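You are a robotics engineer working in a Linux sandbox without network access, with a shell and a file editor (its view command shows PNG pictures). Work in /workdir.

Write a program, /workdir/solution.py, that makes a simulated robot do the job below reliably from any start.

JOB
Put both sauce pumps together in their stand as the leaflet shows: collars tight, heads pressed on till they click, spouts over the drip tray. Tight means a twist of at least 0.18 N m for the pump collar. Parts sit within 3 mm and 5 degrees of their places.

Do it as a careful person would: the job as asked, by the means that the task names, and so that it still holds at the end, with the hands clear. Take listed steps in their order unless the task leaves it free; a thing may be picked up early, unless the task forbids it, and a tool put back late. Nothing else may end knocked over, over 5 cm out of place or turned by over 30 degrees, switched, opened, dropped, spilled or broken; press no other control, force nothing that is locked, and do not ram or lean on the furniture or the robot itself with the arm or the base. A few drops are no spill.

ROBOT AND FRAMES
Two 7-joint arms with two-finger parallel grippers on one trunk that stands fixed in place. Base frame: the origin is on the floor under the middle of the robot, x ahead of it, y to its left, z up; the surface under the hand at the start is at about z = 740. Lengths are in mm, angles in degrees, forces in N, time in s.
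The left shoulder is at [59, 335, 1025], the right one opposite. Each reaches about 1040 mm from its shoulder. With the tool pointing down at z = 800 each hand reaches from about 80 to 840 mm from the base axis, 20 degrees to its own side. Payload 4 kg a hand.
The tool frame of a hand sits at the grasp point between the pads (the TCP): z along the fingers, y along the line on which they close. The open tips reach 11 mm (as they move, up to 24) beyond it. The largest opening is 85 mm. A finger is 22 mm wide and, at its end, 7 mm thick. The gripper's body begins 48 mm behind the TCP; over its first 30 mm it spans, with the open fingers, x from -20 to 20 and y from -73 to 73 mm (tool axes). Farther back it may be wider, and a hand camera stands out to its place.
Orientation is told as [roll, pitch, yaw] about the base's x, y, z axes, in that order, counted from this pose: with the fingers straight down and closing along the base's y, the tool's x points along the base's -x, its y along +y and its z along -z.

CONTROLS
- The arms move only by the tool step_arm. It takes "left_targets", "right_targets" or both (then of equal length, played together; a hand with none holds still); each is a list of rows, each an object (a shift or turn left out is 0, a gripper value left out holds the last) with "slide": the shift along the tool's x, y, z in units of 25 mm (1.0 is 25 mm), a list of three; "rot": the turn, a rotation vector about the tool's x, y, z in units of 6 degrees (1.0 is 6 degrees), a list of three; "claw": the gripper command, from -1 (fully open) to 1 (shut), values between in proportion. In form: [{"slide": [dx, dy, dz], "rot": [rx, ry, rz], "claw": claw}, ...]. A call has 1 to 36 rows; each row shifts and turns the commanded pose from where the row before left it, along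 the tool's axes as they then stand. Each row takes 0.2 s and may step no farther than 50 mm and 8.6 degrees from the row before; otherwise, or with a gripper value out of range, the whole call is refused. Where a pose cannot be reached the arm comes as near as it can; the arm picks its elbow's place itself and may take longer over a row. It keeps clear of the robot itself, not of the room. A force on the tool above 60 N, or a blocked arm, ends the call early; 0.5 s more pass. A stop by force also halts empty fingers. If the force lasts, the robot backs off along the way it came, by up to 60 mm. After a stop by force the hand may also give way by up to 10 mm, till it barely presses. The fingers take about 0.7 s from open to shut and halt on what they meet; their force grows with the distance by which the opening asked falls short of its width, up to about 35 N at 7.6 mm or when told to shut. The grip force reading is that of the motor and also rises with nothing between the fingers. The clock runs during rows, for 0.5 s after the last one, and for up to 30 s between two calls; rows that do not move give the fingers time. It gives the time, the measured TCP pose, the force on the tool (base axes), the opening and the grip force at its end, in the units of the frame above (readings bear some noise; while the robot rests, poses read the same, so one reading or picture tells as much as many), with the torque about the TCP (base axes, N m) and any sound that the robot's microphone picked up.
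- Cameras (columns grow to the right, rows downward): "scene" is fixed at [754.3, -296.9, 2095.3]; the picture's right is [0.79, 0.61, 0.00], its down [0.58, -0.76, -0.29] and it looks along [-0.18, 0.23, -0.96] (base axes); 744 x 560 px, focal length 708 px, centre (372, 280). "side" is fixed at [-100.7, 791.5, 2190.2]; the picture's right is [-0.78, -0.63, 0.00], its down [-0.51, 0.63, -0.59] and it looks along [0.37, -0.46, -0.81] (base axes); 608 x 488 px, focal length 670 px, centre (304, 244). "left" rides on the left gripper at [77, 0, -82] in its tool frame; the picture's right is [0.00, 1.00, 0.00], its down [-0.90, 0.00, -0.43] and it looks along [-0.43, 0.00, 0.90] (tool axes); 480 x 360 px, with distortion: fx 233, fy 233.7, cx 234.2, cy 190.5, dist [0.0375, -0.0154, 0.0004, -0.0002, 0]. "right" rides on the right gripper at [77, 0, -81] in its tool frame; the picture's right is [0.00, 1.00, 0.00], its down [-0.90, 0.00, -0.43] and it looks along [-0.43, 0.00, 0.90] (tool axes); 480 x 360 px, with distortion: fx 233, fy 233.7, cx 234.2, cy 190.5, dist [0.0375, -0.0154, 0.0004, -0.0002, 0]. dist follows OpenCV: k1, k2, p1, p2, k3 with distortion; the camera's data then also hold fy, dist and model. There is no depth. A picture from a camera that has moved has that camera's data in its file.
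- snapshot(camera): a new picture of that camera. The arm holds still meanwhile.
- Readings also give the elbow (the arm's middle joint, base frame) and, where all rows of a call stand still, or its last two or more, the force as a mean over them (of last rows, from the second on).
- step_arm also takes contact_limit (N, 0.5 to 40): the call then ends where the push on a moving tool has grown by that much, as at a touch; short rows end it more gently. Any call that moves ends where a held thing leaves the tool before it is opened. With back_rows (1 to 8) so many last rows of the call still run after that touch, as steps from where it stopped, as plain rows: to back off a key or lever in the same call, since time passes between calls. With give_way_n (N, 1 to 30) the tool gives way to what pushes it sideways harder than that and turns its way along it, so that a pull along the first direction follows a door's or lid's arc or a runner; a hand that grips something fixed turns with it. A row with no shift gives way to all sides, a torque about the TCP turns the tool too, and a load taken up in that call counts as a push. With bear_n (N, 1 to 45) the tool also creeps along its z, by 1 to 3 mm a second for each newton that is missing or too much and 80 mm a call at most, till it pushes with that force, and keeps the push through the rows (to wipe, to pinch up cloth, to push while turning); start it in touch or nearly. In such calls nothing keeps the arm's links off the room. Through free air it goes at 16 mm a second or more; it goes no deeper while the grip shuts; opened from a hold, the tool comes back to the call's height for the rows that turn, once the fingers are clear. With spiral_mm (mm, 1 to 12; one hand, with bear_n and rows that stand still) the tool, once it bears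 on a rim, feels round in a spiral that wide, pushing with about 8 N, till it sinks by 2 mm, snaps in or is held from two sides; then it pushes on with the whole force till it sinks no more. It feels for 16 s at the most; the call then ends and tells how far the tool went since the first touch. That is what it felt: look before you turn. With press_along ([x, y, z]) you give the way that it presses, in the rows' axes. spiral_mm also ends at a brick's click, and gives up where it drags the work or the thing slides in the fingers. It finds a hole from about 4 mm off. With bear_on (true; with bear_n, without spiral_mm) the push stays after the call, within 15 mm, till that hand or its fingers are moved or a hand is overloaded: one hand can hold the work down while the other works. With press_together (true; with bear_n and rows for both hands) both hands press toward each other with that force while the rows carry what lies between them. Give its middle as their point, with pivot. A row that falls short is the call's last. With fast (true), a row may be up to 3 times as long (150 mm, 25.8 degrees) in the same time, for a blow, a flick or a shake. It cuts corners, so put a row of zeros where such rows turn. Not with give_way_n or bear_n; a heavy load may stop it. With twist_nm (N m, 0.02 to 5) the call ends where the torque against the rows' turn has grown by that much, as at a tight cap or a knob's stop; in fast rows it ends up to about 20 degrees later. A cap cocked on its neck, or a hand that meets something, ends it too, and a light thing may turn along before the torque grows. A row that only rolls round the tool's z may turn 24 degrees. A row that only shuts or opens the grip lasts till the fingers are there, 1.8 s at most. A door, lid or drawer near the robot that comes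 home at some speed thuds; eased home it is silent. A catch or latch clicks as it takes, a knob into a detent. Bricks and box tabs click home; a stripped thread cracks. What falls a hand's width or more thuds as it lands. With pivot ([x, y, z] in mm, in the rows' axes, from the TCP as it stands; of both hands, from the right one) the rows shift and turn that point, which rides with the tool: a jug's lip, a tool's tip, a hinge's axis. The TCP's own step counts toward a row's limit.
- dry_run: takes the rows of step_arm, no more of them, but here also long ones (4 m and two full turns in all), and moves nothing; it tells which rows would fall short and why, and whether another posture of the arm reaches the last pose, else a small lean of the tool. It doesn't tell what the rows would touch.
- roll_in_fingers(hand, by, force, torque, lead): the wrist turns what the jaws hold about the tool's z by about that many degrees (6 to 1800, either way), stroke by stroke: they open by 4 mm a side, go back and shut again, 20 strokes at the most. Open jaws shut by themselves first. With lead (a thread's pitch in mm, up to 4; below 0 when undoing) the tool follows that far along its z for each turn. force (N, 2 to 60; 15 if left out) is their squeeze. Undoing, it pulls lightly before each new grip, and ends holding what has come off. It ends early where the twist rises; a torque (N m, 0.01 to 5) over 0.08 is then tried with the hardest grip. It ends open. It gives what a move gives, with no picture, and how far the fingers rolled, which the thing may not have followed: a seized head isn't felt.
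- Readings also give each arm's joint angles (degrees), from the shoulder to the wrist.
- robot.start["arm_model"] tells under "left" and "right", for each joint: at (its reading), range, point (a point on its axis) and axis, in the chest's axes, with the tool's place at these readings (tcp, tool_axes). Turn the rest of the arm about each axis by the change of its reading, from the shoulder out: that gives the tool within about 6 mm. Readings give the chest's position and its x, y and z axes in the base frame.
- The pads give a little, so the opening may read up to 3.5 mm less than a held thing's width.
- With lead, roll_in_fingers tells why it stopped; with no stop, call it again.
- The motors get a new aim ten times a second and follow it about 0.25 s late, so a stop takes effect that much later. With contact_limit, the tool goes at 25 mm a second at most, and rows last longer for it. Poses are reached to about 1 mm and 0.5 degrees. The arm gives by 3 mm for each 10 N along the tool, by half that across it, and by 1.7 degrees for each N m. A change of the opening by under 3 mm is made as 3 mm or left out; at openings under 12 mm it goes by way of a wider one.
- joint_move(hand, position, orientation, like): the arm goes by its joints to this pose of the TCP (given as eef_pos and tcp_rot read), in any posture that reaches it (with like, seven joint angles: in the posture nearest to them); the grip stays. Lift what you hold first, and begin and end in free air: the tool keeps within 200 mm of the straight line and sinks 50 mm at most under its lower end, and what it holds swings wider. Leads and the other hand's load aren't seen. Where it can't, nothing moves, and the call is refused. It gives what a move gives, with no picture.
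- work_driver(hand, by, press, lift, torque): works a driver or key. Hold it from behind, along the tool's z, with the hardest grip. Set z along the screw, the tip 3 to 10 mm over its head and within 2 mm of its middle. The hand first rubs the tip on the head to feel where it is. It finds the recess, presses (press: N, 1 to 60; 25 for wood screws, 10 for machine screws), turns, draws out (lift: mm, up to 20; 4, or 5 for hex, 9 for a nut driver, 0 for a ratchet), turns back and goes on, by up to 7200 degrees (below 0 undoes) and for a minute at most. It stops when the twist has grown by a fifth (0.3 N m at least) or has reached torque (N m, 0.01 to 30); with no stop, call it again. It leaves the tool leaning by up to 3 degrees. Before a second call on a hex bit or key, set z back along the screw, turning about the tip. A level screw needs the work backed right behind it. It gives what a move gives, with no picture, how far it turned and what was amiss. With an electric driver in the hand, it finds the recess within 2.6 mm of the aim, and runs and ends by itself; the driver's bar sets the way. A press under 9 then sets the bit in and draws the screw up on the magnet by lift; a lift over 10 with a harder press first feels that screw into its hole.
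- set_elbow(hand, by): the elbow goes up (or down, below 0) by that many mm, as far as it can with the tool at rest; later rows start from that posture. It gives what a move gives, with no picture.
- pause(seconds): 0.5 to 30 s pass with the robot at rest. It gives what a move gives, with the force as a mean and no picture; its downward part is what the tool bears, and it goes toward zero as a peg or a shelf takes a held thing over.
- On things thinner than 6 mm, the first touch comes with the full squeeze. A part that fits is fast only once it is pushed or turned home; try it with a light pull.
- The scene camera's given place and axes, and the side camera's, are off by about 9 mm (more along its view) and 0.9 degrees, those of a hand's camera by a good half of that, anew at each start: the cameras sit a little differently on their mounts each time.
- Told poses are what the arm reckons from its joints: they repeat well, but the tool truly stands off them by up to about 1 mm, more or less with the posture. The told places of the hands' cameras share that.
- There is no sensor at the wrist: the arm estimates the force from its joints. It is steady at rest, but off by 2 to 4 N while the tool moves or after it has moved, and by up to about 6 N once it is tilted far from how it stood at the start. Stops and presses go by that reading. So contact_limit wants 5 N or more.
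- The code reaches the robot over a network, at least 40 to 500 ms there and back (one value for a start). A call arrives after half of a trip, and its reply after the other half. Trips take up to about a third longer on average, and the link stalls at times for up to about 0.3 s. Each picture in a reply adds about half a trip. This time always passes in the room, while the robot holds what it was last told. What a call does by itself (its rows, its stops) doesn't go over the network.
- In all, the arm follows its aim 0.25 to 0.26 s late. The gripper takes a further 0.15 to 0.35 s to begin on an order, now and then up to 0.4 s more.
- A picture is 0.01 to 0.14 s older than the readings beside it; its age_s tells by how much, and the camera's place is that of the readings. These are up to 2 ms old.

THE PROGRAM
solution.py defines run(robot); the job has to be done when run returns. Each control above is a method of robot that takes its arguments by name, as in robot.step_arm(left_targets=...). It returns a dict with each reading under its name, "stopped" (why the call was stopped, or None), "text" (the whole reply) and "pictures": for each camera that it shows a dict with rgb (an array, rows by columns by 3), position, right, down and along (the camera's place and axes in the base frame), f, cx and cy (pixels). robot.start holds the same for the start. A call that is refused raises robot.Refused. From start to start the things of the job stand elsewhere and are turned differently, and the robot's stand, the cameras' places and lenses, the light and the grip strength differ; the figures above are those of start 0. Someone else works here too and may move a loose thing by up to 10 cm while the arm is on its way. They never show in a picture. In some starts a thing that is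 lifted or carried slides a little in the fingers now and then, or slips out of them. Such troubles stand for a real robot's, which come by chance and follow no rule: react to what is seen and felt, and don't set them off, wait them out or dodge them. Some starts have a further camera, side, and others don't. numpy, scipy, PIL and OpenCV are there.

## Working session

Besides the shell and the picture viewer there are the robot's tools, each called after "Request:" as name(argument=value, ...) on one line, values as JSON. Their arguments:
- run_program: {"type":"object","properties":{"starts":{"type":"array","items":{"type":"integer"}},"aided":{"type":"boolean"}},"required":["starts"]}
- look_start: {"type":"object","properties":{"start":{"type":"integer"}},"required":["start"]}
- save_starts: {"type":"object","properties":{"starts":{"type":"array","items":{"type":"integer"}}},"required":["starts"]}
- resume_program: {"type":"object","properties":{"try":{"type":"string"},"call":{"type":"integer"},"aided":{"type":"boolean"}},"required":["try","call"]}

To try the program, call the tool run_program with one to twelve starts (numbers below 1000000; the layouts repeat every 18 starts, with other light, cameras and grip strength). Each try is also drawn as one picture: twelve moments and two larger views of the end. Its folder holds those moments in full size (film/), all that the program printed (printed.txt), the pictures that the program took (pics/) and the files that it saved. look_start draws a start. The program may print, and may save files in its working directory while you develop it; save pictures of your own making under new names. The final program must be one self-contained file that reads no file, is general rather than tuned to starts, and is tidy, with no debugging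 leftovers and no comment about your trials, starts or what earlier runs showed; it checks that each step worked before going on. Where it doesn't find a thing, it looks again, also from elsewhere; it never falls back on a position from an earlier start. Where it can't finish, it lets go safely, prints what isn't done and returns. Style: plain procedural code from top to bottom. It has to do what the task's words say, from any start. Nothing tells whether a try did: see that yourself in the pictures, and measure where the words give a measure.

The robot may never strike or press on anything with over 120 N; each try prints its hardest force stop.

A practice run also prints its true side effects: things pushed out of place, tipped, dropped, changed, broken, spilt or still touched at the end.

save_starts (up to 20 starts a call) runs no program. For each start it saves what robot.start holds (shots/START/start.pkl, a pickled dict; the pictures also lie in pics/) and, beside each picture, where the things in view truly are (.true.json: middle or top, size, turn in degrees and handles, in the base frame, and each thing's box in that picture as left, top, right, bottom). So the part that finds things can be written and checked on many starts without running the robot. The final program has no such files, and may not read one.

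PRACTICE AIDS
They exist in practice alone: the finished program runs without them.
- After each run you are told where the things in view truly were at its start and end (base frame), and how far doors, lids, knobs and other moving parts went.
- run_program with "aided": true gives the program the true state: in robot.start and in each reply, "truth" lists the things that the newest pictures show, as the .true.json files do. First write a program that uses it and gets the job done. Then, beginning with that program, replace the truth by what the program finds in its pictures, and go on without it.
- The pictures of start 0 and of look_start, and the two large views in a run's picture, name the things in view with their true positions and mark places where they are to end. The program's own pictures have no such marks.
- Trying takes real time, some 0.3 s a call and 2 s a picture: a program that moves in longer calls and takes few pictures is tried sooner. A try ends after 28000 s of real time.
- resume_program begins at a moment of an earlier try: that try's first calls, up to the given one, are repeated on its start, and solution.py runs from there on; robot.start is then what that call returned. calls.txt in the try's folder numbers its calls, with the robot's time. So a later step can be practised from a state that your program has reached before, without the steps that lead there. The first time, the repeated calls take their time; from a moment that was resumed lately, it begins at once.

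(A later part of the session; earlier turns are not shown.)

```bash
cd /workdir && cat src/f_plan.py
```

```text
# ---------------------------------------------------------------- room to move

room = dict(clutter=np.zeros((0, 3)), wall=-480.0)
held = {}       # while something is carried: the grip, the part and how it sits in the tool frame
hand_models = {}
OPENING = 13    # how much wider than a part the fingers open


def hand_model(width, spare=0):
    """The hand as it closes on something this wide, with its pads short of that by spare."""
    key = round(width), spare
    if key not in hand_models:
        hand_models[key] = shape(gripper(key[0] + spare, min(key[0] + OPENING, 85)), 1000)
    return hand_models[key]


def gap_to(model, T, points):
    """The least distance between a hand at this pose and any of the points, up to 25."""
    local = apply(inv(T), points)
    local = local[(local[:, 2] < 50) & (abs(local[:, 1]) < 100) & (abs(local[:, 0] - 22) < 103)]
    return min(clearance(model, local).min(), 25) if len(local) else 25


def gap_to_room(model, T):
    return min(gap_to(model, T, room['clutter']), apply(T, model['corners'])[:, 1].min() - room['wall'])


def gap(model, T, points):
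    """The least distance between a hand and the points, the room, the table and what lies flat on it."""
    corners = apply(T, model['corners'])
    flat = [clearance(SHAPE[t['kind']], apply(inv(t['T']), corners)).min() for t in things if t['kind'] in FLAT]
    return min([gap_to(model, T, points), gap_to_room(model, T), corners[:, 2].min() - TABLE] + flat)


def obstacles(near, but=None):
    """Points of the things round a place."""
    points = np.vstack([bulk(t) for t in things if t is not but])
    return points[(points[:, 2] > TABLE + 11) & (norm(points[:, :2] - near[:2], axis=1) < 380)]


def travel_level():
    return max([TABLE + 115] + [bulk(t)[:, 2].max() for t in things if t is not held.get('part')]) + 18


def raised(T, points, level):
    """Each pose lifted till all of these points of the tool frame lie over the level."""
    T = T.copy()
    T[..., 2, 3] = np.maximum(T[..., 2, 3], level - (T[..., 2, :3] @ points.T).min(-1))
    return T


def route(hand, start, goal, model, points, roll=None):
    """Up from the start, over all things and clear of the room, and down to the goal."""
    level = travel_level()
    first, last = raised(start, points, level), raised(goal, points, level)
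    way = [first]
    for T in sweep(hand, first, last, roll)[:-1]:
        T = raised(T, points, level)
        for _ in range(12):
            if min(gap_to_room(model, T) - 12, apply(T, points)[:, 1].min() - room['wall'] - 12) > 0:
                break
            T = shift(*10 * unit((np.array([420, 0, 0]) - T[:3, 3]) * [1, 1, 0])) @ T
        way.append(T)
    return way + [last, goal]


def carried(hand):
    """The hand as it is now, and its outermost points together with those of its load."""
    if held.get('hand') != hand:
        model = hand_model(reading[hand + '_width'] - OPENING)
        return model, model['corners']
    model = hand_model(reading[hand + '_width'])
    return model, np.vstack([model['corners'], apply(held['sits'], SHAPE[held['part']['kind']]['bulk'])])


def travel(hand, goal, tries=2):
    roll = SIDE[hand] * reading[hand + '_joint angles'][6]
    stopped = move(hand, *route(hand, aim[hand], goal, *carried(hand), roll))
    keep_elbow_up(hand)
    if stopped and 'left the tool' not in stopped:
        if not tries:
            raise GiveUp('the %s arm was stopped on its way' % hand)
        move(hand, shift(*unit(np.array([420, 0, 1200]) - aim[hand][:3, 3]) * 50) @ aim[hand])
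        travel(hand, goal, tries - 1)


def camera_over(x, y, z, yaw, lean):
    """The tool pose that brings the camera to a point; with a lean of 25 it looks straight down."""
    return shift(x, y, z) @ turn(Z, yaw) @ turn(Y, lean) @ DOWN @ shift(-77, 0, 82)


def park(hand):
    T = camera_over(410, 340 * SIDE[hand], 1110, 180, 0)
    if norm(T - aim[hand]) > 10:
        travel(hand, T)


def take_turn(hand):
    """Clears the table for this hand."""
    park(OTHER[hand])


# ---------------------------------------------------------------- grips

STANDOFF = 55   # how far back along the fingers a grip begins
MEETING_STANDOFF = 90   # the same where one hand takes a part from the other


def grips(kind, point, width, yaws, tilts, depths, extra=0, axis=np.eye(4)):
    """Ways to hold a part, each with the tool's pose in the part's frame.

    The pads touch at the point, where the part is this wide, one of the depths behind the fingertips.
    The hand is tilted off the z of axis by an angle between the two tilts, and turned about it by one of the yaws.
    """
    found = []
    for yaw, tilt, depth in itertools.product(yaws, range(-165, 181, 15), depths):
        T = shift(*point) @ axis @ turn(Z, yaw) @ turn(Y, tilt) @ DOWN @ shift(z=depth - fingertip(width))
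        if tilts[0] <= abs(tilt) <= tilts[1] and gap_to(hand_model(width, 4), T, SHAPE[kind]['bulk']) > 1.2:
            found.append(dict(T=T, width=width, point=np.array(point, float),
                              price=min(angle(abs(T[:3, 2]), Z) / 20, 3) + depths[0] - depth + extra))
    return found


# The grips with which a part is set into its place, and further ones for taking it up when it has fallen over.
JAR_GRIPS = grips('strawberry jar', (0, 0, 67), 54, [90], (0, 60), [12]) + \
    grips('strawberry jar', (0, 0, 67), 74, [0], (0, 60), [12], 2)
GRIPS = {
    'strawberry jar': JAR_GRIPS,
    'chocolate jar': JAR_GRIPS,
    'lid': grips('lid', (0, 0, 19), 32, range(0, 180, 15), (0, 30), [8, 5]),
    'barrel': grips('barrel', (0, 0, 89), 29.5, [0], (0, 75), [8, 5]),
    'ball': [g for x in (0, 6, -6) for g in grips('ball', (x, 0, 0), 14, [0], (0, 0), [4.5, 3], abs(x) / 3)],
    'plunger': grips('plunger', (0, 0, 83), 11, [0], (0, 90), [10, 6]),
    'collar': grips('collar', (0, 0, 17), 42, [0], (0, 60), [9, 6]),
    'head': grips('head', (0, 0, 24), 33.5, range(0, 360, 15), (0, 45), [11, 7]),
    'tray': grips('tray', (64, 0, 16.5), 41, [0, 180], (45, 60), [4]) +
    [g for x in (0, 45) for g in grips('tray', (x, 0, 12), 41, [0], (0, 15), [6])],
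}
JAR_RESCUES = grips('strawberry jar', (0, 0, 12), 54, [90], (120, 180), [12])
RESCUES = {
    'strawberry jar': JAR_RESCUES,
    'chocolate jar': JAR_RESCUES,
    'lid': grips('lid', (0, 0, 7), 58, [90], (150, 180), [6]),
    'barrel': grips('barrel', (0, 0, 40), 22, [0], (60, 120), [7], 2) + grips('barrel', (0, 0, 12), 22, [0], (120, 180), [8]),
    'ball': [],
    'plunger': grips('plunger', (0, 0, 40), 11.5, [0], (60, 120), [5], 2),
    'collar': grips('collar', (0, 0, 9), 42, [0], (120, 180), [9]),
    'head': grips('head', (0, 0, 7), 23.4, range(0, 360, 30), (150, 180), [6]) +
    grips('head', (0, -40, 16), 7.6, range(0, 360, 20), (90, 90), [5], 2, turn(X, 90)),
    'tray': grips('tray', (-20, 0, 6), 41, [0], (150, 180), [6]),
}


def symmetries(kind):
    """The turns that leave a part as it is."""
    tilts = (0, -15, 15, -30, 30) if kind == 'ball' else (0,)
    return np.array([turn(Z, a) @ turn(Y, tilt) for a in range(0, 360, KINDS[kind][1] or 15) for tilt in tilts])


def holds(part, pose, choices, seated=False):
    """For each of the numbered grips, the ways to hold the part at this pose, on the table or in its place.

    Each way has the tool's pose, the poses in which the hand comes and goes over all things, empty and loaded,
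    and the poses close to things that it passes. They are sorted by their strain.
    """
    found, level, kind = {}, travel_level(), part['kind']
    turns, centre = symmetries(kind), middle(body(kind, pose))
    points = obstacles(centre, part)
    for number, grip in choices.items():
        hand, model = grip['hand'], hand_model(grip['width'])
        load = np.vstack([model['corners'], apply(inv(grip['T']), SHAPE[kind]['corners'])])
        T = pose @ turns @ grip['T']
        back, waiting = T @ shift(z=-STANDOFF), T.copy()
        close = [T, shift(z=45) @ T]
        if seated:
            waiting[:, :3, 3] -= 45 * pose[:3, 1] if kind == 'tray' else 40 * unit(T[:, :3, 0] * [1, 1, 0])
            close = [T] + [shift(z=z) @ P for P in (back, waiting) for z in (15, 60, 105) if kind == 'tray']
        clear = [raised(back, model['corners'], level), raised(waiting, load, level), raised(T, load, level)]
        cost = strain(hand, np.array([T] + clear)).max(0) + 2 * (1 + T[:, 2, 2]) + grip['price'] / 2
        cost[T[:, 2, 2] > (0.1 if seated else -0.4)] = np.inf
        ways = [dict(strain=cost[i], kind=kind, grip=grip, model=model, points=points, pose=pose @ turns[i], symmetry=turns[i],
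                     tool=T[i], empty=clear[0][i], loaded=clear[1][i], close=[P[i] for P in close], clear=[P[i] for P in clear])
                for i in np.argsort(cost) if cost[i] < np.inf]
        if ways:
            found[number] = ways
    return found


def crowding(way):
    """The price of how near the hand comes to things on this way."""
    least = 25
    for T in way['close']:
        least = min(least, gap(way['model'], T, way['points']))
        if least < 0.5:
            return np.inf
    least = min([least] + [gap_to_room(way['model'], T) - 4 for T in way['clear']])
    return 12 * np.exp(-least / 3) if least >= 0.5 else np.inf


def cheapest(ways):
    best = dict(price=np.inf)
    for way in ways:
        if way['strain'] >= best['price'] - 0.3:
            break
        if 'price' not in way:
            way['price'] = way['strain'] + crowding(way)
        best = min(best, way, key=lambda w: w['price'])
    return best


def joined(part, starts, ends, count):
    """The cheapest plans that take a part from one pose to another with one grip."""
    plans = []
    for least, choice in sorted((starts[c][0]['strain'] + ends[c][0]['strain'], c) for c in starts if c in ends):
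        if len(plans) >= count and least >= plans[count - 1]['price']:
            break
        start = cheapest(starts[choice])
        end = cheapest(ends[choice]) if start['price'] < np.inf else start
        if end['price'] < np.inf:
            plans.append(dict(price=start['price'] + end['price'], part=part, start=start, end=end))
            plans.sort(key=lambda plan: plan['price'])
    return plans


def feasible(plan):
    """Asks the robot whether the arm can go the whole way of a plan."""
    a, b = plan['start'], plan['end']
    hand = a['grip']['hand']
    take_turn(hand)
    there = sweep(hand, aim[hand], a['empty'], SIDE[hand] * reading[hand + '_joint angles'][6])
    across = sweep(hand, a['loaded'], b['loaded'])
    return in_reach(hand, there[::1 + len(there) // 12] + [a['empty'], a['tool'], a['loaded']] +
                    across[::1 + len(across) // 12] + [b['loaded'], b['tool'], b['empty']])


def free_places(part):
    """Poses in which the part would stand level and apart from all else, in no particular order."""
    kind = part['kind']
    standing = np.vstack([bulk(t) for t in things if t is not part])
    standing = cKDTree(np.vstack([standing[standing[:, 2] > TABLE + 12], bulk(things[0]), room['clutter']])[:, :2])
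    for x, y, yaw in np.random.default_rng(0).permutation(lattice(range(340, 661, 40), range(-340, 341, 40), range(0, 360, 20))):
        pose = shift(x, y, TABLE) @ turn(Z, yaw) @ resting(kind, (0, 0)) @ shift(z=2 * (kind == 'ball'))
        points = apply(pose, SHAPE[kind]['inside'])
        under = ground(np.vstack([points + offset for offset in lattice((-7, 7), (-7, 7), [0])]))
        if points[:, 0].min() > room['near'] + 15 and standing.query(points[:, :2])[0].min() > 25 and np.ptp(under) == 0:
            yield shift(z=under[0] - TABLE) @ pose


def usable(options):
    """The grips that have a free way."""
    return {number: ways[0]['grip'] for number, ways in options.items() if cheapest(ways)['price'] < np.inf}


def detours(part, starts, ends):
    """Plans that lay a part down where it can be taken anew for the goal."""
    takes, gives = usable(starts), usable(ends)
    plans = []
    for pose in itertools.islice(free_places(part), 400 * bool(takes and gives)):
        second = joined(part, holds(part, pose, gives), ends, 1)
        first = joined(part, starts, holds(part, pose, takes), 1) if second else []
        plans += [dict(plan, price=plan['price'] + second[0]['price'], detour=True) for plan in first[:1]]
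        if len(plans) > 20:
            break
    return plans


def meeting(start, grip, poses):
    """Of these poses of the hand that holds a part, the best at which the other hand can take it with a grip."""
    giver, best = start['grip']['hand'], dict(price=np.inf)
    models = start['model'], hand_model(grip['width'])
    for symmetry in symmetries(start['kind'])[::1 if KINDS[start['kind']][1] else 2]:
        across = inv(start['grip']['T']) @ symmetry @ grip['T']
        taking = poses @ across
        cost = strain(giver, poses) + strain(OTHER[giver], np.array([taking, taking @ shift(z=-MEETING_STANDOFF)])).max(0)
        if across[2, 2] < -0.3 and cost.min() < best['price'] - 0.5 and gap_to(models[0], inv(across), models[1]['bulk']) > 5:
            for i in np.argsort(cost)[:12]:
                both = (models[0], poses[i]), (models[1], taking[i] @ shift(z=-MEETING_STANDOFF))
                if cost[i] < best['price'] and all(
                        gap_to_room(model, T) > 15 and apply(T, model['corners'])[:, 2].min() > TABLE + 190 for model, T in both):
                    best = dict(price=cost[i], symmetry=symmetry, grip=dict(grip, hand=OTHER[giver]),
                                tool=poses[i], loaded=poses[i], empty=poses[i])
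    return dict(best, price=best['price'] + grip['price'])


def handovers(part, starts, ends):
    """Plans that turn a part over by passing it to the other hand, in the air."""
    plans = []
    for start in sorted((cheapest(ways) for ways in starts.values()), key=lambda way: way['price'])[:6]:
        if start['price'] < np.inf:
            hand = start['grip']['hand']
            poses = np.array([pose_with_roll(hand, np.array([540, 60, 1050]), unit(np.array([x, -SIDE[hand], z])), roll)
                              for x, z, roll in lattice((-0.3, 0, 0.3, 0.7), (-0.7, -0.3, 0, 0.2), range(-135, 136, 15))])
            end = min((meeting(start, grip, poses) for grip in GRIPS[part['kind']] if grip['price'] < 2.5),
                      key=lambda way: way['price'])
            plans.append(dict(price=start['price'] + end['price'], part=part, start=start, end=end, handover=True))
    return [plan for plan in plans if plan['price'] < np.inf]


def make_plan(parts, goal):
    """The best way to bring one of the parts to the goal, or else to where it can be taken anew for that."""
    kind = parts[0]['kind']
    firm = dict(enumerate(dict(grip, hand=hand) for hand in HANDS for grip in GRIPS[kind]))
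    every = dict(enumerate([*firm.values()] + [dict(grip, hand=hand) for hand in HANDS for grip in RESCUES[kind]]))
    options = [(part, holds(part, part['T'], {n: g for n, g in every.items() if SIDE[g['hand']] * middle(part)[1] > -110}),
                holds(part, goal, firm, True)) for part in parts]
    for planner in (lambda *option: joined(*option, 8), detours, handovers):
        for plan in sorted([plan for option in options for plan in planner(*option)], key=lambda plan: plan['price']):
            if feasible(plan):
                return plan
    return None
```

```bash
cd /workdir && cat src/g_job.py
```

```text
# ---------------------------------------------------------------- looking

NEEDED = ['left mat', 'right mat', 'strawberry jar', 'chocolate jar', 'tray'] + \
         [kind for kind in ('lid', 'head', 'collar', 'barrel', 'plunger', 'ball') for _ in range(2)]


pumps = []      # for each pump, the parts that are in their places
dropped = []    # the parts that have fallen from the fingers


def look(hand):
    if held.get('hand') == hand:
        held['part']['T'] = tool(hand) @ held['sits']
    view = make_view(robot.snapshot(camera=hand)['pictures'][hand], hand, tool(hand), reading[hand + '_width'])
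    if hand not in wood:
        balance_white(view)
    return view


def look_from(hand, T):
    travel(hand, raised(T, carried(hand)[1], travel_level()))
    return look(hand)


def forget(thing):
    things[:] = [t for t in things if t is not thing]


def find_stand(hand):
    for x, z in ((540, 1100), (440, 1100), (620, 1080)):
        view = look_from(hand, camera_over(x, 10 * SIDE[hand], z, 180, 20))
        tries = guesses('stand', (0, 0), paint_volume([view], 'pale', 10), 8)
        support, T = max([spot(body('stand', on_table(t['T'])), view) for t in tries] + [(0, None)], key=lambda s: s[0])
        if support > 0.5:
            ray = T[:3, 3] - camera(view)[:3, 3]
            return dict(body('stand', on_table(shift(*ray * (TABLE - T[2, 3]) / ray[2]) @ T)), placed=True)
    raise GiveUp('the stand was not found')


def calibrate_cameras():
    """Finds the stand and, on it, how the hand cameras sit on their mounts."""
    take_turn('left')
    stand = find_stand('left')
    things.append(stand)
    views = []
    for hand in HANDS:
        take_turn(hand)
        s = SIDE[hand]
        views.append(look_from(hand, camera_over(540, 10 * s, 1100, 180, 20)))
        for roll, z in ((-110 * s, 930), (0, 900), (110 * s, 930)):
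            views.append(look_from(hand, pose_with_roll(hand, np.r_[stand['T'][:2, 3], z], -Z, roll) @ shift(-20)))
    for view in views:
        view['support'], T = spot(stand, view)
        view['own'] = inv(camera(view)) @ stand['T'] @ inv(T) @ camera(view)
    views = [v for v in views if v['support'] > 0.45]
    if any(sum(v['hand'] == hand for v in views) < 2 for hand in HANDS):
        raise GiveUp('the stand was not seen well enough to set the cameras')
    calibrate(views, stand)
    stand['T'] = on_table(stand['T'])
    aim.update({hand: bias[hand] @ aim[hand] for hand in HANDS})
    return stand


def survey(hand, again):
    """Pictures of this hand's side of the table; each time again from somewhat other places."""
    take_turn(hand)
    set_fingers(hand, 85)
    s = SIDE[hand]
    dx, dy = [(0, 0), (-45, -50), (35, -30)][again % 3]
    return [look_from(hand, camera_over(x + dx, (y + dy) * s, z, yaw, lean)) for x, y, z, yaw, lean in (
        (520, 30, 1080, 180, 20), (600, 170, 1040, 180, 25), (600, 320, 1040, 180, 25), (580, 300, 1040, -90 * s, 22),
        (420, 300, 1040, -90 * s, 22), (340, 250, 1040, 180, 10), (430, 160, 1040, 180, 18))]


def map_room(views):
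    """Notes the wall at the table's right edge and what else stands on the table."""
    near, right, left = table_edges(views)
    top = np.zeros_like(paint_volume(views[:1], 'any', 1)[0], np.uint8)
    top[near + 3:, right + 3:left - 2] = 1
    clutter = clutter_map(views)
    room['near'], room['wall'] = CORNER[0] + CELL * near, CORNER[1] + CELL * right - 6
    room['open'] = cv2.dilate(top, disc(15)) * (1 - clutter * top)
    inward = CELL * cv2.distanceTransform(clutter * top, cv2.DIST_L2, 3)[::2, ::2]
    room['clutter'] = np.array([CORNER + [2 * CELL * i, 2 * CELL * j, z] for i, j in np.argwhere((inward > 0) & (inward < 90))
                                for z in 30 + 4 * inward[i, j] - np.array([0, 15, 30])]).reshape(-1, 3)


def refit(thing, views, reach=5, but=None):
    """Fits a thing near where it is thought to be. False if the views show that place without it, None if they hide it."""
    views = showing(views, thing)
    near = [t for t in neighbours(thing, 260) if t is not but]
    seen = sum(len(visible_edges(v, thing, near)[0]) for v in views)
    if seen < 12 or seen < 0.3 * sum(len(visible_edges(v, thing)[0]) for v in views) and not thing.get('placed'):
        return None
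    shifts = lattice(np.linspace(-reach, reach, 11), np.linspace(-reach, reach, 11), [0])
    scores = edge_scores(thing, views, shifts, near) - 0.05 * norm(shifts, axis=1) / reach
    found = body(thing['kind'], shift(*shifts[scores.argmax()]) @ thing['T'])
    if thing.get('placed'):
        support = fit(found, views, BLURS, FLUSH, near, thing['T'])
    else:
        support = fit_loose(found, views, (2, 2, 1.5, 2, 2, 2), near)
    thing['score'] = support + 0.3 * colour_match(found, views)
    if thing['score'] < (0.33 if thing.get('placed') else 0.42):
        return False
    thing['T'] = found['T']
    return True


def missing():
    kinds = list(NEEDED)
    for thing in things[1:]:
        kinds.remove(thing['kind'])
    return kinds


def find_missing(views, least):
    """Adds the parts that these views show with at least this score and that aren't known yet."""
    volumes = {}
    for kind in missing():
        paint = KINDS[kind][0]
        if paint not in volumes:
            volumes[paint] = (paint_volume(views, paint) - paint_volume(backdrop, paint)).clip(0) * room['open']
        found = search(kind, volumes[paint], views, 0.9 if dropped else 0.6)
        if found['score'] > least:
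            things.append(found)


def first_survey():
    """Maps the table and finds the parts, from further places too while some are missing."""
    views = []
    for again, least in enumerate((0.57, 0.5, 0.45)):
        if missing():
            views += survey('right', again) + survey('left', again)
            map_room(views)
            find_missing(views, least)
            map_room(views)
    if missing():
        raise GiveUp('not found: ' + ', '.join(missing()))
    parts = np.vstack([apply(t['T'], SHAPE[t['kind']]['corners']) for t in things if t['kind'] not in FLAT])
    backdrop.extend(leave_out(view, parts) for view in views[:14])


def look_for(kind, hand, rounds=3):
    """Looks over the table, this hand's side first, till no part of this kind is missing."""
    for again, least in enumerate((0.55, 0.5, 0.45)[:rounds]):
        views = []
        for side in (hand, OTHER[hand]):
            if kind in missing():
                views += survey(side, again)
                for thing in things[:]:
                    if not thing.get('placed') and thing['kind'] not in FLAT and refit(thing, views) is False:
                        forget(thing)
                find_missing(views, least + 0.07 * (side == hand))


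# ---------------------------------------------------------------- handling

def let_go(hand, width, back=STANDOFF):
    if held.get('hand') == hand:
        held.clear()
    set_fingers(hand, min(width + OPENING, 85))
    move(hand, aim[hand] @ shift(z=-back))


def holding():
    return reading[held['hand'] + '_width'] > 3.5


def grasp(part, grip):
    """Goes onto a part along the fingers and shuts them; tells whether it is in the hand."""
    hand, target = grip['hand'], part['T'] @ grip['T']
    move(hand, target @ shift(z=-30), target, contact_limit=7)
    if norm(tool(hand)[:3, 3] - target[:3, 3]) < 3 and abs(set_fingers(hand, 0) - grip['width']) < 3.5:
        held.update(grip, part=part, sits=inv(tool(hand)) @ part['T'])
        held['sits'][1, 3] -= apply(held['sits'], grip['point'])[1]
        return True
    let_go(hand, grip['width'])
    return False


def pick(part, way):
    """Takes a part after two last looks; whatever has moved meanwhile is forgotten. Tells whether it is in the hand."""
    grip = way['grip']
    hand, part['T'] = grip['hand'], way['pose']
    take_turn(hand)
    set_fingers(hand, min(grip['width'] + OPENING, 85))
    travel(hand, way['empty'])
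    views = []
    for nearer in (False, True):
        if nearer:
            move(hand, part['T'] @ grip['T'] @ shift(z=-STANDOFF + 15))
        views.append(look(hand))
        near = [t for t in neighbours(part, 130) if not t.get('placed') and t['kind'] not in FLAT]
        gone = [t for t in [part] + near if refit(t if t is part else dict(t), views[-1:], but=t) is False]
        for thing in gone:
            forget(thing)
        if gone:
            return False
    refit(part, views, reach=1)
    if not grasp(part, grip):
        forget(part)
        return False
    move(hand, shift(z=30) @ aim[hand], step=15)
    return True


def fit_in_hand(view):
    """Measures how the part sits in the fingers; the farther it seems to have slid, the clearer that has to show."""
    part, T = held['part'], view['tool']
    touch = T @ shift(*apply(held['sits'], held['point']))
    shifts = lattice(np.arange(-8, 8.1), [0], np.arange(-8, 13))
    slid = []
    for tilt in (0, -4, 4, -8, 8, -14, 14, -22, 22, -32, 32) if part['kind'] != 'ball' else (0,):
        swung = body(part['kind'], touch @ turn(Y, tilt) @ inv(touch) @ T @ held['sits'])
        doubts = 0.01 * norm(shifts, axis=1) + 0.003 * abs(tilt)
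        scores = edge_scores(swung, [view], shifts @ T[:3, :3].T, most=120) - doubts
        i = scores.argmax()
        slid.append((scores[i], shift(*T[:3, :3] @ shifts[i]) @ swung['T'], 0.02 + 0.6 * doubts[i]))
    tries = [(T @ held['sits'], (0.6, 0.3, 0.3, 0.5, 1, 2), 0)]
    tries += [(pose, (1, 0.3, 1, 0.5, 2, 2), doubt) for _, pose, doubt in sorted(slid, key=lambda s: -s[0])[:4]]
    usual = len(visible_edges(view, part)[0])
    best = dict(score=0.25)
    for pose, slack, doubt in tries:
        found = body(part['kind'], pose)
        support = fit(found, [view], (2, 2, 1.5, 1.5, 1, 1, 1), slack, about=touch)
        found['score'] = 0.25 + (support - 0.25) * found['edges'] / max(usual, 1) - doubt
        best = max(best, found, key=lambda t: t['score'])
    part['score'] = best['score']
    if 'T' in best:
        part['T'], held['sits'] = best['T'], inv(T) @ best['T']


def way_from_here(pose, seated=False):
    """The cheapest way to bring the part to a pose with the grip that the hand now has on it."""
    grip = dict(held, T=inv(held['sits']))
    return cheapest(holds(held['part'], pose, {0: grip}, seated).get(0, []))


def put_down(way=None):
    """Lays the part in the hand down and lets go: the given way, else on a free place, else where it came from."""
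    hand, part = held['hand'], held['part']
    if holding() and not way:
        ways = [way_from_here(pose) for pose in itertools.islice(free_places(part), 60)]
        way = min(ways + [dict(part['taken'], price=1000)], key=lambda way: way['price'])
    if holding():
        travel(hand, way['loaded'])
    if holding():
        fit_in_hand(look(hand))
        T = way['pose'] @ inv(held['sits'])
        move(hand, shift(z=40) @ T, shift(z=-6) @ T, step=20, contact_limit=6)
    if holding():
        part['T'] = way['pose']
    else:
        dropped.append(part['kind'])
        forget(part)
    let_go(hand, held['width'])


def hand_over(way):
    """Passes the part to the other hand, if that gets hold of it."""
    giver, width, part, grip = held['hand'], held['width'], held['part'], way['grip']
    travel(giver, way['tool'])
    if holding():
        fit_in_hand(look(giver))
        part['T'] = part['T'] @ way['symmetry']
        set_fingers(grip['hand'], min(grip['width'] + OPENING, 85))
        travel(grip['hand'], part['T'] @ grip['T'] @ shift(z=-MEETING_STANDOFF))
    if holding() and grasp(part, grip):
        let_go(giver, width, MEETING_STANDOFF)
    take_turn(held['hand'])


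# ---------------------------------------------------------------- fitting parts together

# For each kind: what it goes into, the mouth of that, how far under the mouth its foot ends up,
# how far over that place it is let go, and by how much it may stop short of that and still be in.
SEATS = {
    'strawberry jar': ('stand', (-POCKET_X, POCKET_Y, 45), 36.7, 0, 12),
    'chocolate jar': ('stand', (POCKET_X, POCKET_Y, 45), 36.7, 0, 12),
    'lid': ('jar', (0, 0, 78), 6, 0, 2.7),
    'barrel': ('lid', (0, 0, 24), 85, 9, 12),
    'ball': ('barrel', (0, 0, 93), 83, 90, 3),
    'plunger': ('barrel', (0, 0, 93), 62, 0, 15),
    'collar': ('lid', (0, 0, 24), 11.4, 6, 8),
    'head': ('plunger', (0, 0, 102), 11, 4.5, 3.2),
    'tray': ('stand', (0, TRAY_Y, 12.2), 3.9, 0, 2.2),
}


def seat(kind, pump):
    """The pose of a part in its place."""
    into, mouth, depth = SEATS[kind][:3]
    facing = pump['jar' if kind == 'lid' else 'stand']['T'][:3, 0]
    return frame(unit(facing * [1, 1, 0]), Z, apply(pump[into]['T'], np.array(mouth, float)) - depth * Z)


def touch_up(thing, view):
    """Corrects the place of a seated part by a new view, if that shows it clearly and close to where it was."""
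    found = dict(thing)
    if refit(found, [view], 2, but=thing) and found['score'] > 0.45:
        change = motion(inv(thing['T']) @ found['T'])
        thing['T'] = thing['T'] @ nudge(change * (0.7 if norm(change[:3]) < 2.5 else 0.3))


def press(hand, **options):
    call('step_arm', **{hand + '_targets': [{}] * 8}, press_along=(-tool(hand)[2, :3]).tolist(), **options)
    aim[hand] = tool(hand)


def press_home(hand, unloaded):
    """Eases off any push sideways, then presses harder each time till the head clicks; tells whether it did."""
    since = len(replies)
    sideways = (reading[hand + '_contact_force'] - unloaded) * [1, 1, 0]
    if norm(sideways) > 2.5:
        move(hand, shift(*np.clip(0.35 * sideways, -2.5, 2.5)) @ aim[hand])
    for force in (18, 24, 30):
        press(hand, bear_n=force)
        if clicked(since):
            return True
    return False


def clicked(since):
    return any('snap' in text or 'click' in text for text in replies[since:])


def insert(way, pump):
    """Sets the part in the hand into its place; tells whether it got there."""
    hand, kind = held['hand'], held['part']['kind']
    into, _, depth, early, leeway = SEATS[kind]
    over, since = 67 if kind == 'collar' else max(depth + 7, early + 5), len(replies)

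    def tool_at(height):
        place = seat(kind, pump)
        if kind == 'collar' and height > 22:
            place[:2, 3] = pump['plunger']['T'][:2, 3]
        return shift(z=height) @ place @ way['symmetry'] @ inv(held['sits'])

    def arrived():
        return holding() and tool(hand)[2, 3] - tool_at(early)[2, 3] < leeway

    travel(hand, way['loaded'])
    if not holding():
        return False
    view = look(hand)
    fit_in_hand(view)
    for name in [into] + ['plunger'] * (kind == 'collar'):
        touch_up(pump[name], view)
    if angle(tool_at(0)[:3, 2], way['tool'][:3, 2]) > 8:
        way = way_from_here(shift(z=early) @ seat(kind, pump), True)
        return way['price'] < np.inf and insert(way, pump)
    entry = raised(tool_at(over), carried(hand)[1], travel_level())
    if kind == 'tray':
        entry = shift(*-45 * seat(kind, pump)[:3, 1]) @ tool_at(over + 6)
    move(hand, entry)
    for attempt in range(4):
        if holding():
            move(hand, tool_at(over))
        if not holding():
            return False
        fit_in_hand(look(hand))
        unloaded = np.array(reading[hand + '_contact_force'])
        heights = [over - 2] + [24, 20] * (kind == 'collar') + [early if kind in ('ball', 'barrel') else early - min(leeway, 7)]
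        move(hand, *map(tool_at, heights), step=10, contact_limit=6)
        if attempt and holding() and not arrived():
            press(hand, bear_n=10, spiral_mm=3 + attempt)
        if arrived() and (kind != 'head' or clicked(since) or press_home(hand, unloaded)):
            return True
    if holding():
        move(hand, tool_at(over), entry)
    return False


def tighten(collar, pump):
    """Screws a collar down and tries it with the hardest grip; returns the hand that did so."""
    point = np.r_[seat('collar', pump)[:2, 3], seat('collar', pump)[2, 3] + 14 + fingertip(42)]
    choices = [(strain(hand, T) + norm(T - aim[hand]) / 100 + 2 * norm(T[:3, :3] - aim[hand][:3, :3]), hand, T) for hand in HANDS
               for T in (pose_with_roll(hand, point, -Z, roll) for roll in range(-60, 61, 15))]
    _, hand, T = min(choices, key=lambda c: c[0])
    take_turn(hand)
    set_fingers(hand, 42 + OPENING)
    travel(hand, shift(z=35) @ T)
    move(hand, T, contact_limit=7)
    for _ in range(4):
        call('roll_in_fingers', hand=hand, by=900, force=15, torque=0.3, lead=3)
        if 'rose' in reading['text'] and set_fingers(hand, 0) > 38:
            twists = [reading[hand + '_torque'][2]]
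            while len(twists) < 10 and twists[-1] < min(twists) + 0.3:
                call('step_arm', **{hand + '_targets': [{'rot': [0, 0, 0.25]}] * 2 + [{}]})
                twists.append(reading[hand + '_torque'][2])
            aim[hand] = tool(hand)
            if twists[-1] >= min(twists) + 0.3:
                let_go(hand, 42)
                return hand
        aim[hand] = tool(hand)
        set_fingers(hand, 42 + OPENING)
        move(hand, shift(z=-4) @ T, contact_limit=7)
    let_go(hand, 42)
    raise GiveUp('a collar did not come tight')


def ball_inside(hand, ball, pump):
    """Looks down the barrel for the ball's colour; where that is too dark to tell, whether the ball lies elsewhere."""
    T = pose_with_roll(hand, aim[hand][:3, 3], -Z, wrist_roll(hand, aim[hand]))
    view = look_from(hand, shift(*pump['barrel']['T'][:2, 3] - (T @ mount[hand])[:2, 3]) @ T)
    ball.update(T=seat('ball', pump), placed=True)
    if paint_share([view], 'blue', surroundings(ball)[0], np.zeros((1, 3))).mean() > 0.08:
        return True
    forget(ball)
    look_for('ball', hand, rounds=1)
    if 'ball' not in missing():
        return False
    things.append(ball)
    return True


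def in_place(hand, part, pump):
    """Looks whether a part sits in its place, from other sides too if it seems not to.

    If not, the part is loose again where it was seen, or else forgotten.
    """
    kind, views = part['kind'], [look(hand)]
    home = seat(kind, pump)
    for roll in (None, -70, 70):
        if roll:
            views.append(look_from(hand, pose_with_roll(hand, home[:3, 3], -Z, roll) @ shift(-20)))
        part.update(T=home, placed=True, score=0)
        seen = refit(part, views, 3)
        tries = [body(kind, shift(z=z) @ home) for z in (0, 5)]
        for thing in tries:
            thing['score'] = fit(thing, views, BLURS, (3, 3, 3, 4, 4, 4), neighbours(part, 200)) + 0.3 * colour_match(thing, views)
        free = max(tries, key=lambda t: t['score'])
        if free['score'] < part['score'] + 0.1:
            free = part
        off = motion(inv(home) @ free['T'])
        if seen and norm(off[:3]) < 3 and norm(off[3:6 if KINDS[kind][1] else 5]) < 4:
            return True
    part.update(T=free['T'], placed=False)
    if free['score'] < 0.42:
        forget(part)
    return False


def install(kind, pump):
    """Brings a part of this kind to its place in a pump, trying again till a picture shows it there."""
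    hand = 'left'
    for attempt in range(10):
        for lost in sorted(set(missing())):
            look_for(lost, hand)
        parts = [t for t in things if t['kind'] == kind and not t.get('placed')]
        plan = make_plan(parts, shift(z=SEATS[kind][3]) @ seat(kind, pump)) if parts else None
        if plan is None:
            raise GiveUp('the %s was not found, or no way to bring it to its place' % kind)
        hand, part = plan['start']['grip']['hand'], plan['part']
        part['taken'] = plan['start']
        if not pick(part, plan['start']):
            continue
        if plan.get('handover'):
            hand_over(plan['end'])
            put_down()
        elif plan.get('detour'):
            put_down(plan['end'])
        elif not (holding() and insert(plan['end'], pump)):
            put_down()
        else:
            part['T'] = tool(hand) @ held['sits']
            let_go(hand, held['width'])
            if kind == 'collar':
                hand = tighten(part, pump)
            if ball_inside(hand, part, pump) if kind == 'ball' else in_place(hand, part, pump):
                pump[kind.split()[-1]] = part
                return
            if kind in ('collar', 'head'):
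                raise GiveUp('the %s is fast, but not seen in its place' % kind)
    raise GiveUp('the %s would not go into its place' % kind)


def prepare():
    for hand in HANDS:
        keep_elbow_up(hand)
    stand = calibrate_cameras()
    first_survey()
    pumps.extend([dict(stand=stand), dict(stand=stand)])


def assemble():
    for kind, pump in zip(('strawberry jar', 'chocolate jar'), pumps):
        install(kind, pump)
    farther_first = sorted(pumps, key=lambda pump: -pump['jar']['T'][0, 3])
    for kind in ('lid', 'barrel', 'ball', 'plunger', 'collar', 'head'):
        for pump in farther_first:
            install(kind, pump)
    install('tray', pumps[0])


def run(the_robot):
    global robot
    robot = the_robot
    reading.update(robot.start)
    aim.update({hand: tool(hand) for hand in HANDS})
    try:
        prepare()
        assemble()
        print('Both pumps are put together.')
    except GiveUp as reason:
        print('Not done:', reason)
    for hand in HANDS:
        park(hand)
```

```bash
cd /workdir && cat dev.py build.sh tf.sh tv.sh off.py sub.py t28.py t32.py; ls; ls runs | tail -30; df -h /workdir | tail -1
```

```text
# ======== development wrapper
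import pickle, time as _time, os as _os, json as _json, traceback as _tb
np.set_printoptions(suppress=True, linewidth=200, precision=1)
_run = run
LOG = []
INHAND = []
_TR = open('trace.txt', 'w')
_S = dict(depth=0, pics=0, truth=[], base=0, resumed=False)
_KIND = {'pump stand':'stand','jar lid':'lid','pump barrel':'barrel','valve ball':'ball','pump plunger':'plunger','pump collar':'collar','pump head':'head','drip tray':'tray','strawberry jar':'strawberry jar','chocolate jar':'chocolate jar'}
_MID = {'stand':(0,0,22.5),'lid':(0,0,12),'barrel':(0,0,46.5),'ball':(0,0,0),'plunger':(0,0,51),'collar':(0,0,13.3),'head':(0,-36,13.3),'tray':(0,0,9.5),'strawberry jar':(0,0,39),'chocolate jar':(0,0,39)}
def _n(): return len(LOG) - 1 + _S['base']
def tr(*a, out=False):
    s = '%4d p%-3d %6.1f ' % (_n(), _S['pics'], reading.get('time', 0)) + '  ' * _S['depth'] + ' '.join(str(x) for x in a)
    _TR.write(s + '\n'); _TR.flush()
    if out: print(s)
def _d(t):
    if t is None or 'T' not in t: return str(t)
    k = t['kind']; c = apply(t['T'], np.array(_MID.get(k, (0, 0, 0)), float))
    yaw = np.degrees(np.arctan2(t['T'][1, 0], t['T'][0, 0]))
    s = '%s %s yaw %.0f tilt %.1f sc %.2f' % (k, c, yaw, angle(t['T'][:3, 2], Z), t.get('score', 0))
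    c2 = [q for q in _S['truth'] if _KIND.get(q['name']) == k]
    if c2:
        q = min(c2, key=lambda q: norm(np.array(q['centre']) - c))
        s += ' | err %s tyaw %s ttilt %s' % (c - q['centre'], q.get('yaw'), q.get('tilt'))
    return s
def _wrap(rb):
    class W:
        start = rb.start
        Refused = rb.Refused
        def __getattr__(self, name):
            def f(**kw):
                r = getattr(rb, name)(**kw)
                LOG.append((name, kw, {k: ({c: {a: b for a, b in p.items() if a != 'rgb'} for c, p in v.items()} if k == 'pictures' else v) for k, v in r.items()}))
                if name == 'snapshot':
                    _S['pics'] += 1
                    _S['truth'] = r.get('truth', [])
                txt = r.get('text', '')
                heard = [l for l in txt.split('\n') if 'heard' in l]
                if r.get('stopped') or heard or name in ('roll_in_fingers', 'set_elbow') or 'bear_n' in kw:
                    h = kw.get('hand') or ('left' if 'left_targets' in kw else 'right')
                    tr('!', name, h, {k: v for k, v in kw.items() if 'targets' not in k and k not in ('hand', 'press_along')}, str(r.get('stopped'))[:90], heard, r.get(h + '_eef_pos'), 'F', r.get(h + '_contact_force'), 'w', r.get(h + '_width'))
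                return r
            return f
    return W()
def _trace(name, before=None, after=None):
    g = globals(); f = g[name]
    def w(*a, **k):
        if before: tr('>', name, before(*a, **k))
        _S['depth'] += 1; c = _time.process_time()
        try: r = f(*a, **k)
        finally: _S['depth'] -= 1
        if after: tr('<', name, after(r, *a, **k), '' if _time.process_time() - c < 2 else 'cpu %.0f' % (_time.process_time() - c))
        return r
    g[name] = w
def _plan(p):
    if not p: return 'NONE'
    g = p['start']['grip']
    return '%s price %.1f tilt %.0f w %.0f %s at %s' % (g['hand'], p['price'], angle(g['T'][:3, 2], -Z), g['width'], 'DETOUR' if p.get('detour') else 'HANDOVER' if p.get('handover') else '', middle(p['part']))
_trace('refit', None, lambda r, t, *a, **k: '%s %s' % (r, _d(t)))
_trace('search', None, lambda r, *a: _d(r))
_trace('make_plan', None, lambda r, *a: _plan(r))
_f0 = fit_in_hand
def fit_in_hand(*a, **k):
    h0 = held['sits'].copy(); r = _f0(*a, **k); c = SHAPE[held['part']['kind']]['middle']
    INHAND.append((_S['pics'], held['part']['kind'], h0, held['point'], held['sits'].copy()))
    tr('in hand', 'moved(tool)', apply(held['sits'], c) - apply(h0, c), motion(held['sits'] @ inv(h0))[3:], 'w', reading[held['hand'] + '_width'], _d(held['part']))
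    return r
for _name in ('pick', 'insert', 'tighten', 'put_down', 'ball_inside', 'in_place'):
    _trace(_name, lambda *a, **k: '', lambda r, *a, **k: str(r) + ' w %s %s' % (reading['left_width'], reading['right_width']))
_trace('look_for', lambda *a, **k: 'missing %s' % missing(), lambda r, *a, **k: 'missing %s' % missing())
_trace('hand_over', lambda *a: '', lambda r, *a: str(held.get('hand')))
_trace('calibrate_cameras', None, lambda r: _d(r) + ' ' + str([mount[h][:3, 3] for h in HANDS] + [bias[h][:3, 3] for h in HANDS]))
_STATE = ('things', 'room', 'mount', 'bias', 'wood', 'aim', 'held', 'pumps', 'backdrop', 'dropped')
_install = install
def install(kind, pump):
    if _S['resumed'] and kind.split()[-1] in pump: return
    pickle.dump({k: globals()[k] for k in _STATE if k != 'backdrop'}, open('state%d.pkl' % _n(), 'wb'))
    if not _os.path.exists('backdrop.pkl'): pickle.dump([{k: v[k] for k in ('hand', 'K', 'own', 'tool', 'paints')} for v in backdrop], open('backdrop.pkl', 'wb'))
    tr('== install', kind)
    n, t = _n(), reading['time']
    _install(kind, pump)
    _S['sum'] = _S.get('sum', '') + ' %s:%d' % (kind[:3], reading['time'] - t)
def run(rb):
    global prepare
    t0 = _time.time()
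    LOG.append(('start', {}, {k: v for k, v in rb.start.items() if k != 'pictures'}))
    if rb.start['time'] > 1 and _os.path.exists('/workdir/resume.json'):
        d, n = _json.load(open('/workdir/resume.json'))
        st = pickle.load(open('%s/state%d.pkl' % (d, n), 'rb'))
        st['backdrop'] = pickle.load(open(d + '/backdrop.pkl', 'rb'))
        _S['base'], _S['resumed'] = n, True
        def prepare():
            globals().update(st)
    try:
        _run(_wrap(rb))
    except Exception:
        tr(_tb.format_exc()); raise
    finally:
        pickle.dump(LOG, open('log.pkl', 'wb')); pickle.dump(INHAND, open('inhand.pkl', 'wb'))
        print(_S.get('sum', ''), '| real', round(_time.time() - t0), 'cpu', round(_time.process_time()), 'calls', len(LOG))
cd /workdir && cat src/*.py dev.py > solution.py && python -m py_compile solution.py && python -m pyflakes solution.py 2>/dev/null | head
# events that are not routine
grep -a "False\|look_for\|DETOUR\|HANDOVER\|NONE\|spiral\|left the tool\|above 60\|blocked\|== install\|< search\|put_down" $1/trace.txt | sed 's/stopped in row/row/; s/np.float64//g; s/  */ /g' | awk -v a=${2:-60} -v b=${3:-9999} '$1>=a && $1<=b' | grep -v "> put_down\|> look_for" | awk '/== install/{h=$0; next} {if(h!="")print h; h=""; print}' | cut -c1-${4:-150}
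# usage: tv.sh rundir [from] [to] [all] : condensed trace
f() { if [ -z "$1" ]; then grep -v "refit True\|refit None\|< pick True\|< in_place True\|< insert True\|touch\|< search.*sc \(0.[7-9]\|1\).* err \[ *-\?[0-2]\.[0-9]* *-\?[0-2]\.[0-9]* *-\?[0-2]\.[0-9]* *\]" | awk '{ if ($4=="in" && $5=="hand") { s=$0; sub(/.*moved\(tool\)/,"",s); sub(/ w .*/,"",s); gsub(/[][]/," ",s); n=split(s,a," "); m=0; for(i=1;i<=n;i++){v=a[i]<0?-a[i]:a[i]; if(v>m)m=v}; if (m>2) print } else print }'; else cat; fi; }
sed 's/stopped in row/row/; s/the force on the tool changed by as much as was asked; the */touch /; s/np.float64//g; s/  */ /g' $1/trace.txt | awk -v a=${2:-0} -v b=${3:-9999} '$1>=a && $1<=b || $1!~/^[0-9]/' | grep -v " > [a-z_]* $\|set_elbow" | f $4 | cut -c1-190
# offline helpers: load program pieces and recorded runs
import glob,pickle,json,time,sys,os
src=''.join(open(f).read()+'\n' for f in sorted(glob.glob('/workdir/src/*.py')))
open('/workdir/prog.py','w').write(src)
import prog as P
from prog import *
from mont import mont,gam
KIND={'pump stand':'stand','jar lid':'lid','pump barrel':'barrel','valve ball':'ball','pump plunger':'plunger','pump collar':'collar','pump head':'head','drip tray':'tray','strawberry jar':'strawberry jar','chocolate jar':'chocolate jar'}
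MID={'stand':(0,0,22.5),'lid':(0,0,12),'barrel':(0,0,46.5),'ball':(0,0,0),'plunger':(0,0,51),'collar':(0,0,13.3),'head':(0,-36,13.3),'tray':(0,0,9.5),'strawberry jar':(0,0,39),'chocolate jar':(0,0,39)}
def rundir(s): return sorted(glob.glob(f'/workdir/runs/*_start{s}'))[-1]
def load_run(d,only=None,make=True):
    L=pickle.load(open(d+'/log.pkl','rb')); files=[f for f in sorted(glob.glob(d+'/pics/*.png')) if not os.path.basename(f).startswith('000')]
    views=[];i=0;truth={}
    for n,k,r in L:
        if n=='snapshot':
            f=files[i]; i+=1; h=k['camera']
            if h in HANDS and (only is None or only(i-1)):
                p=dict(r['pictures'][h]); p['rgb']=cv2.imread(f)[:,:,::-1].copy()
                v=make_view(p,h,P.tool(h),P.reading[h+'_width']); v['file']=f; v['truth']=r.get('truth'); views.append(v)
        elif n!='dry_run': P.reading.update(r)
        for t in r.get('truth',[]):
            if t['name'] in KIND: truth[(t['name'],t['centre'][1]>0 and 'stand' not in t['name'])]=t
    return views,list(truth.values())
def truth_body(t):
    k=KIND[t['name']]; b=body(k,shift(*t['centre'])@turn(Z,t['yaw'])@shift(*(-np.array(MID[k])))); b['truth']=t
    if k=='stand': b['T'][2,3]=740
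    return b
def draw(view,things,scale=2,g=.6,others=()):
    im=cv2.resize(gam(view['rgb'][:,:,::-1],g),None,fx=scale,fy=scale,interpolation=cv2.INTER_CUBIC)
    for t in things:
        _,uv,_=visible_edges(view,t,others)
        for u,v in (uv+.5)*scale-.5: cv2.circle(im,(int(u*8),int(v*8)),5,(0,255,0),-1,cv2.LINE_AA,3)
    return im
def crop(view,thing,size=240,scale=3,others=(),g=.6,things=None):
    im=draw(view,things or [thing],scale,g,others); c=project(view,apply(inv(camera(view))@thing['T'],SHAPE[thing['kind']]['inside'].mean(0)))
    return cv2.getRectSubPix(im,(size,size),tuple(float(x) for x in c*scale))
np.set_printoptions(suppress=True,linewidth=200,precision=2)
def pic(d,n):
    """view of the n-th picture (1-based, as pN in trace) with the mounts of that run"""
    st=pickle.load(open(sorted(glob.glob(d+'/state*.pkl'))[0],'rb')); mount.update(st['mount']); bias.update(st['bias']); wood.update(st['wood'])
    return load_run(d,lambda i:i==n-1)[0][0]
def zoom(v,point,size=300,scale=3,g=.5,things=()):
    im=draw(v,things,scale,g); c=project(v,apply(inv(camera(v)),np.array(point,float)))
    return cv2.getRectSubPix(im,(size,size) if np.isscalar(size) else size,tuple(float(x) for x in c*scale))
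def sub(f, a, b, n=1):
    f='/workdir/'+f
    s=open(f).read(); assert s.count(a)>=1, (f,a); assert n!=1 or s.count(a)==1,(f,a,s.count(a)); open(f,'w').write(s.replace(a,b))
def between(f, a, b, new):
    f='/workdir/'+f
    s=open(f).read(); i=s.index(a); j=s.index(b,i+1) if b else len(s); open(f,'w').write(s[:i]+new+s[j:])
# collect in-hand samples (with pictures) of runs given
from off import *
S=[]
for d in sorted(sum([glob.glob('/workdir/runs/%s_*'%a) for a in sys.argv[1:]],[])):
    IH=pickle.load(open(d+'/inhand.pkl','rb'))
    st=pickle.load(open(sorted(glob.glob(d+'/state*.pkl'))[0],'rb')); mount.update(st['mount']); bias.update(st['bias']); wood.update(st['wood'])
    L=pickle.load(open(d+'/log.pkl','rb')); pics=[]; last=None
    for n,k,r in L:
        if n=='snapshot': pics.append((k['camera'],r['pictures'][k['camera']],last,r.get('truth',[])))
        elif n!='dry_run': last=r
    files=[f for f in sorted(glob.glob(d+'/pics/*.png')) if not os.path.basename(f).startswith('000')]
    prev=None
    for n,kind,h0,pt,h1 in IH:
        h,p,rd,truth=pics[n-1]; P.reading.update(rd); T=tool(h)
        c=apply(T@h1,np.array(MID[kind],float))
        c2=[q for q in truth if KIND.get(q['name'])==kind]
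        if c2:
            S.append(dict(d=d,n=n,kind=kind,h0=h0,pt=pt,h1=h1,q=min(c2,key=lambda q:norm(np.array(q['centre'])-c)),T=T,h=h,p=p,file=files[n-1],w=rd[h+'_width'],mount=mount[h].copy(),chained=prev is not None and np.allclose(prev,h0)))
        prev=h1
pickle.dump(S,open('ih.pkl','wb')); print(len(S))
# evaluate fit_in_hand offline
from off import *
S=pickle.load(open('ih.pkl','rb')); kinds=sys.argv[1:]; E={}
def viewof(s):
    p=dict(s['p'],rgb=cv2.imread(s['file'])[:,:,::-1].copy()); mount[s['h']]=s['mount']; return make_view(p,s['h'],s['T'],s['w'])
if __name__=='__main__':
  for s in S:
    k=s['kind']
    if kinds and k.split()[-1] not in kinds: continue
    v=viewof(s); h0=held['sits'] if s['chained'] and held else s['h0']
    held.update(hand=s['h'],part=body(k,s['T']@h0),sits=h0,point=s['pt'])
    fit_in_hand(v)
    e=[s['T'][:3,:3].T@(apply(s['T']@h,np.array(MID[k],float))-s['q']['centre']) for h in (h0,held['sits'])]
    t=[angle((s['T']@h)[:3,2],Z) for h in (h0,held['sits'])]; dt=(t[1]-s['q']['tilt'])*(k!='ball')
    E.setdefault(k.split()[-1],[]).append(np.r_[e[1],dt])
    if k!='ball' and (norm(e[1])>2.6 or abs(dt)>3): print(s['d'][-12:],s['n'],k,np.round(e[0],1),np.round(e[1],1),np.round(t,1),s['q']['tilt'],'sc %.2f'%held['part']['score'])
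  for k,e in E.items(): print(k,len(e),'mean',np.mean(e,0),'sd',np.std(e,0))
__pycache__
bodies.pkl
body.py
build.sh
cal.pkl
col.pkl
dev.py
fing.pkl
g1.pkl
g1.py
g2.py
g3.pkl
g3.py
g4.py
geo.py
ih.pkl
lib0.py
lib1.py
mont.py
off.py
ortho.py
par.sh
pics
prog.py
rec.py
runs
shots
solution.py
src
start0
sub.py
t1.py
t10.py
t10b.py
t11.py
t12.py
t13.py
t14.py
t15.py
t16.py
t17.py
t18.py
t19.py
t2.py
t20.py
t21.py
t22.py
t23.py
t24.py
t25.py
t26.py
t27.py
t28.py
t29.py
t3.py
t30.py
t31.py
t32.py
t33.py
t4.py
t5.py
t6.py
t7.py
t8.py
t9.py
tf.sh
tv.sh
v
vis.py
013_start53
014_start3
014_start8
015_start100
015_start101
015_start102
015_start103
015_start104
015_start105
015_start106
015_start107
015_start109
016_start100
016_start101
016_start102
016_start103
016_start105
016_start106
016_start107
016_start109
016_start110
017_start108
017_start111
017_start112
017_start113
017_start114
017_start115
017_start116
017_start117
017_start119
/dev/vda        252G  3.4G   78G   5% /
```

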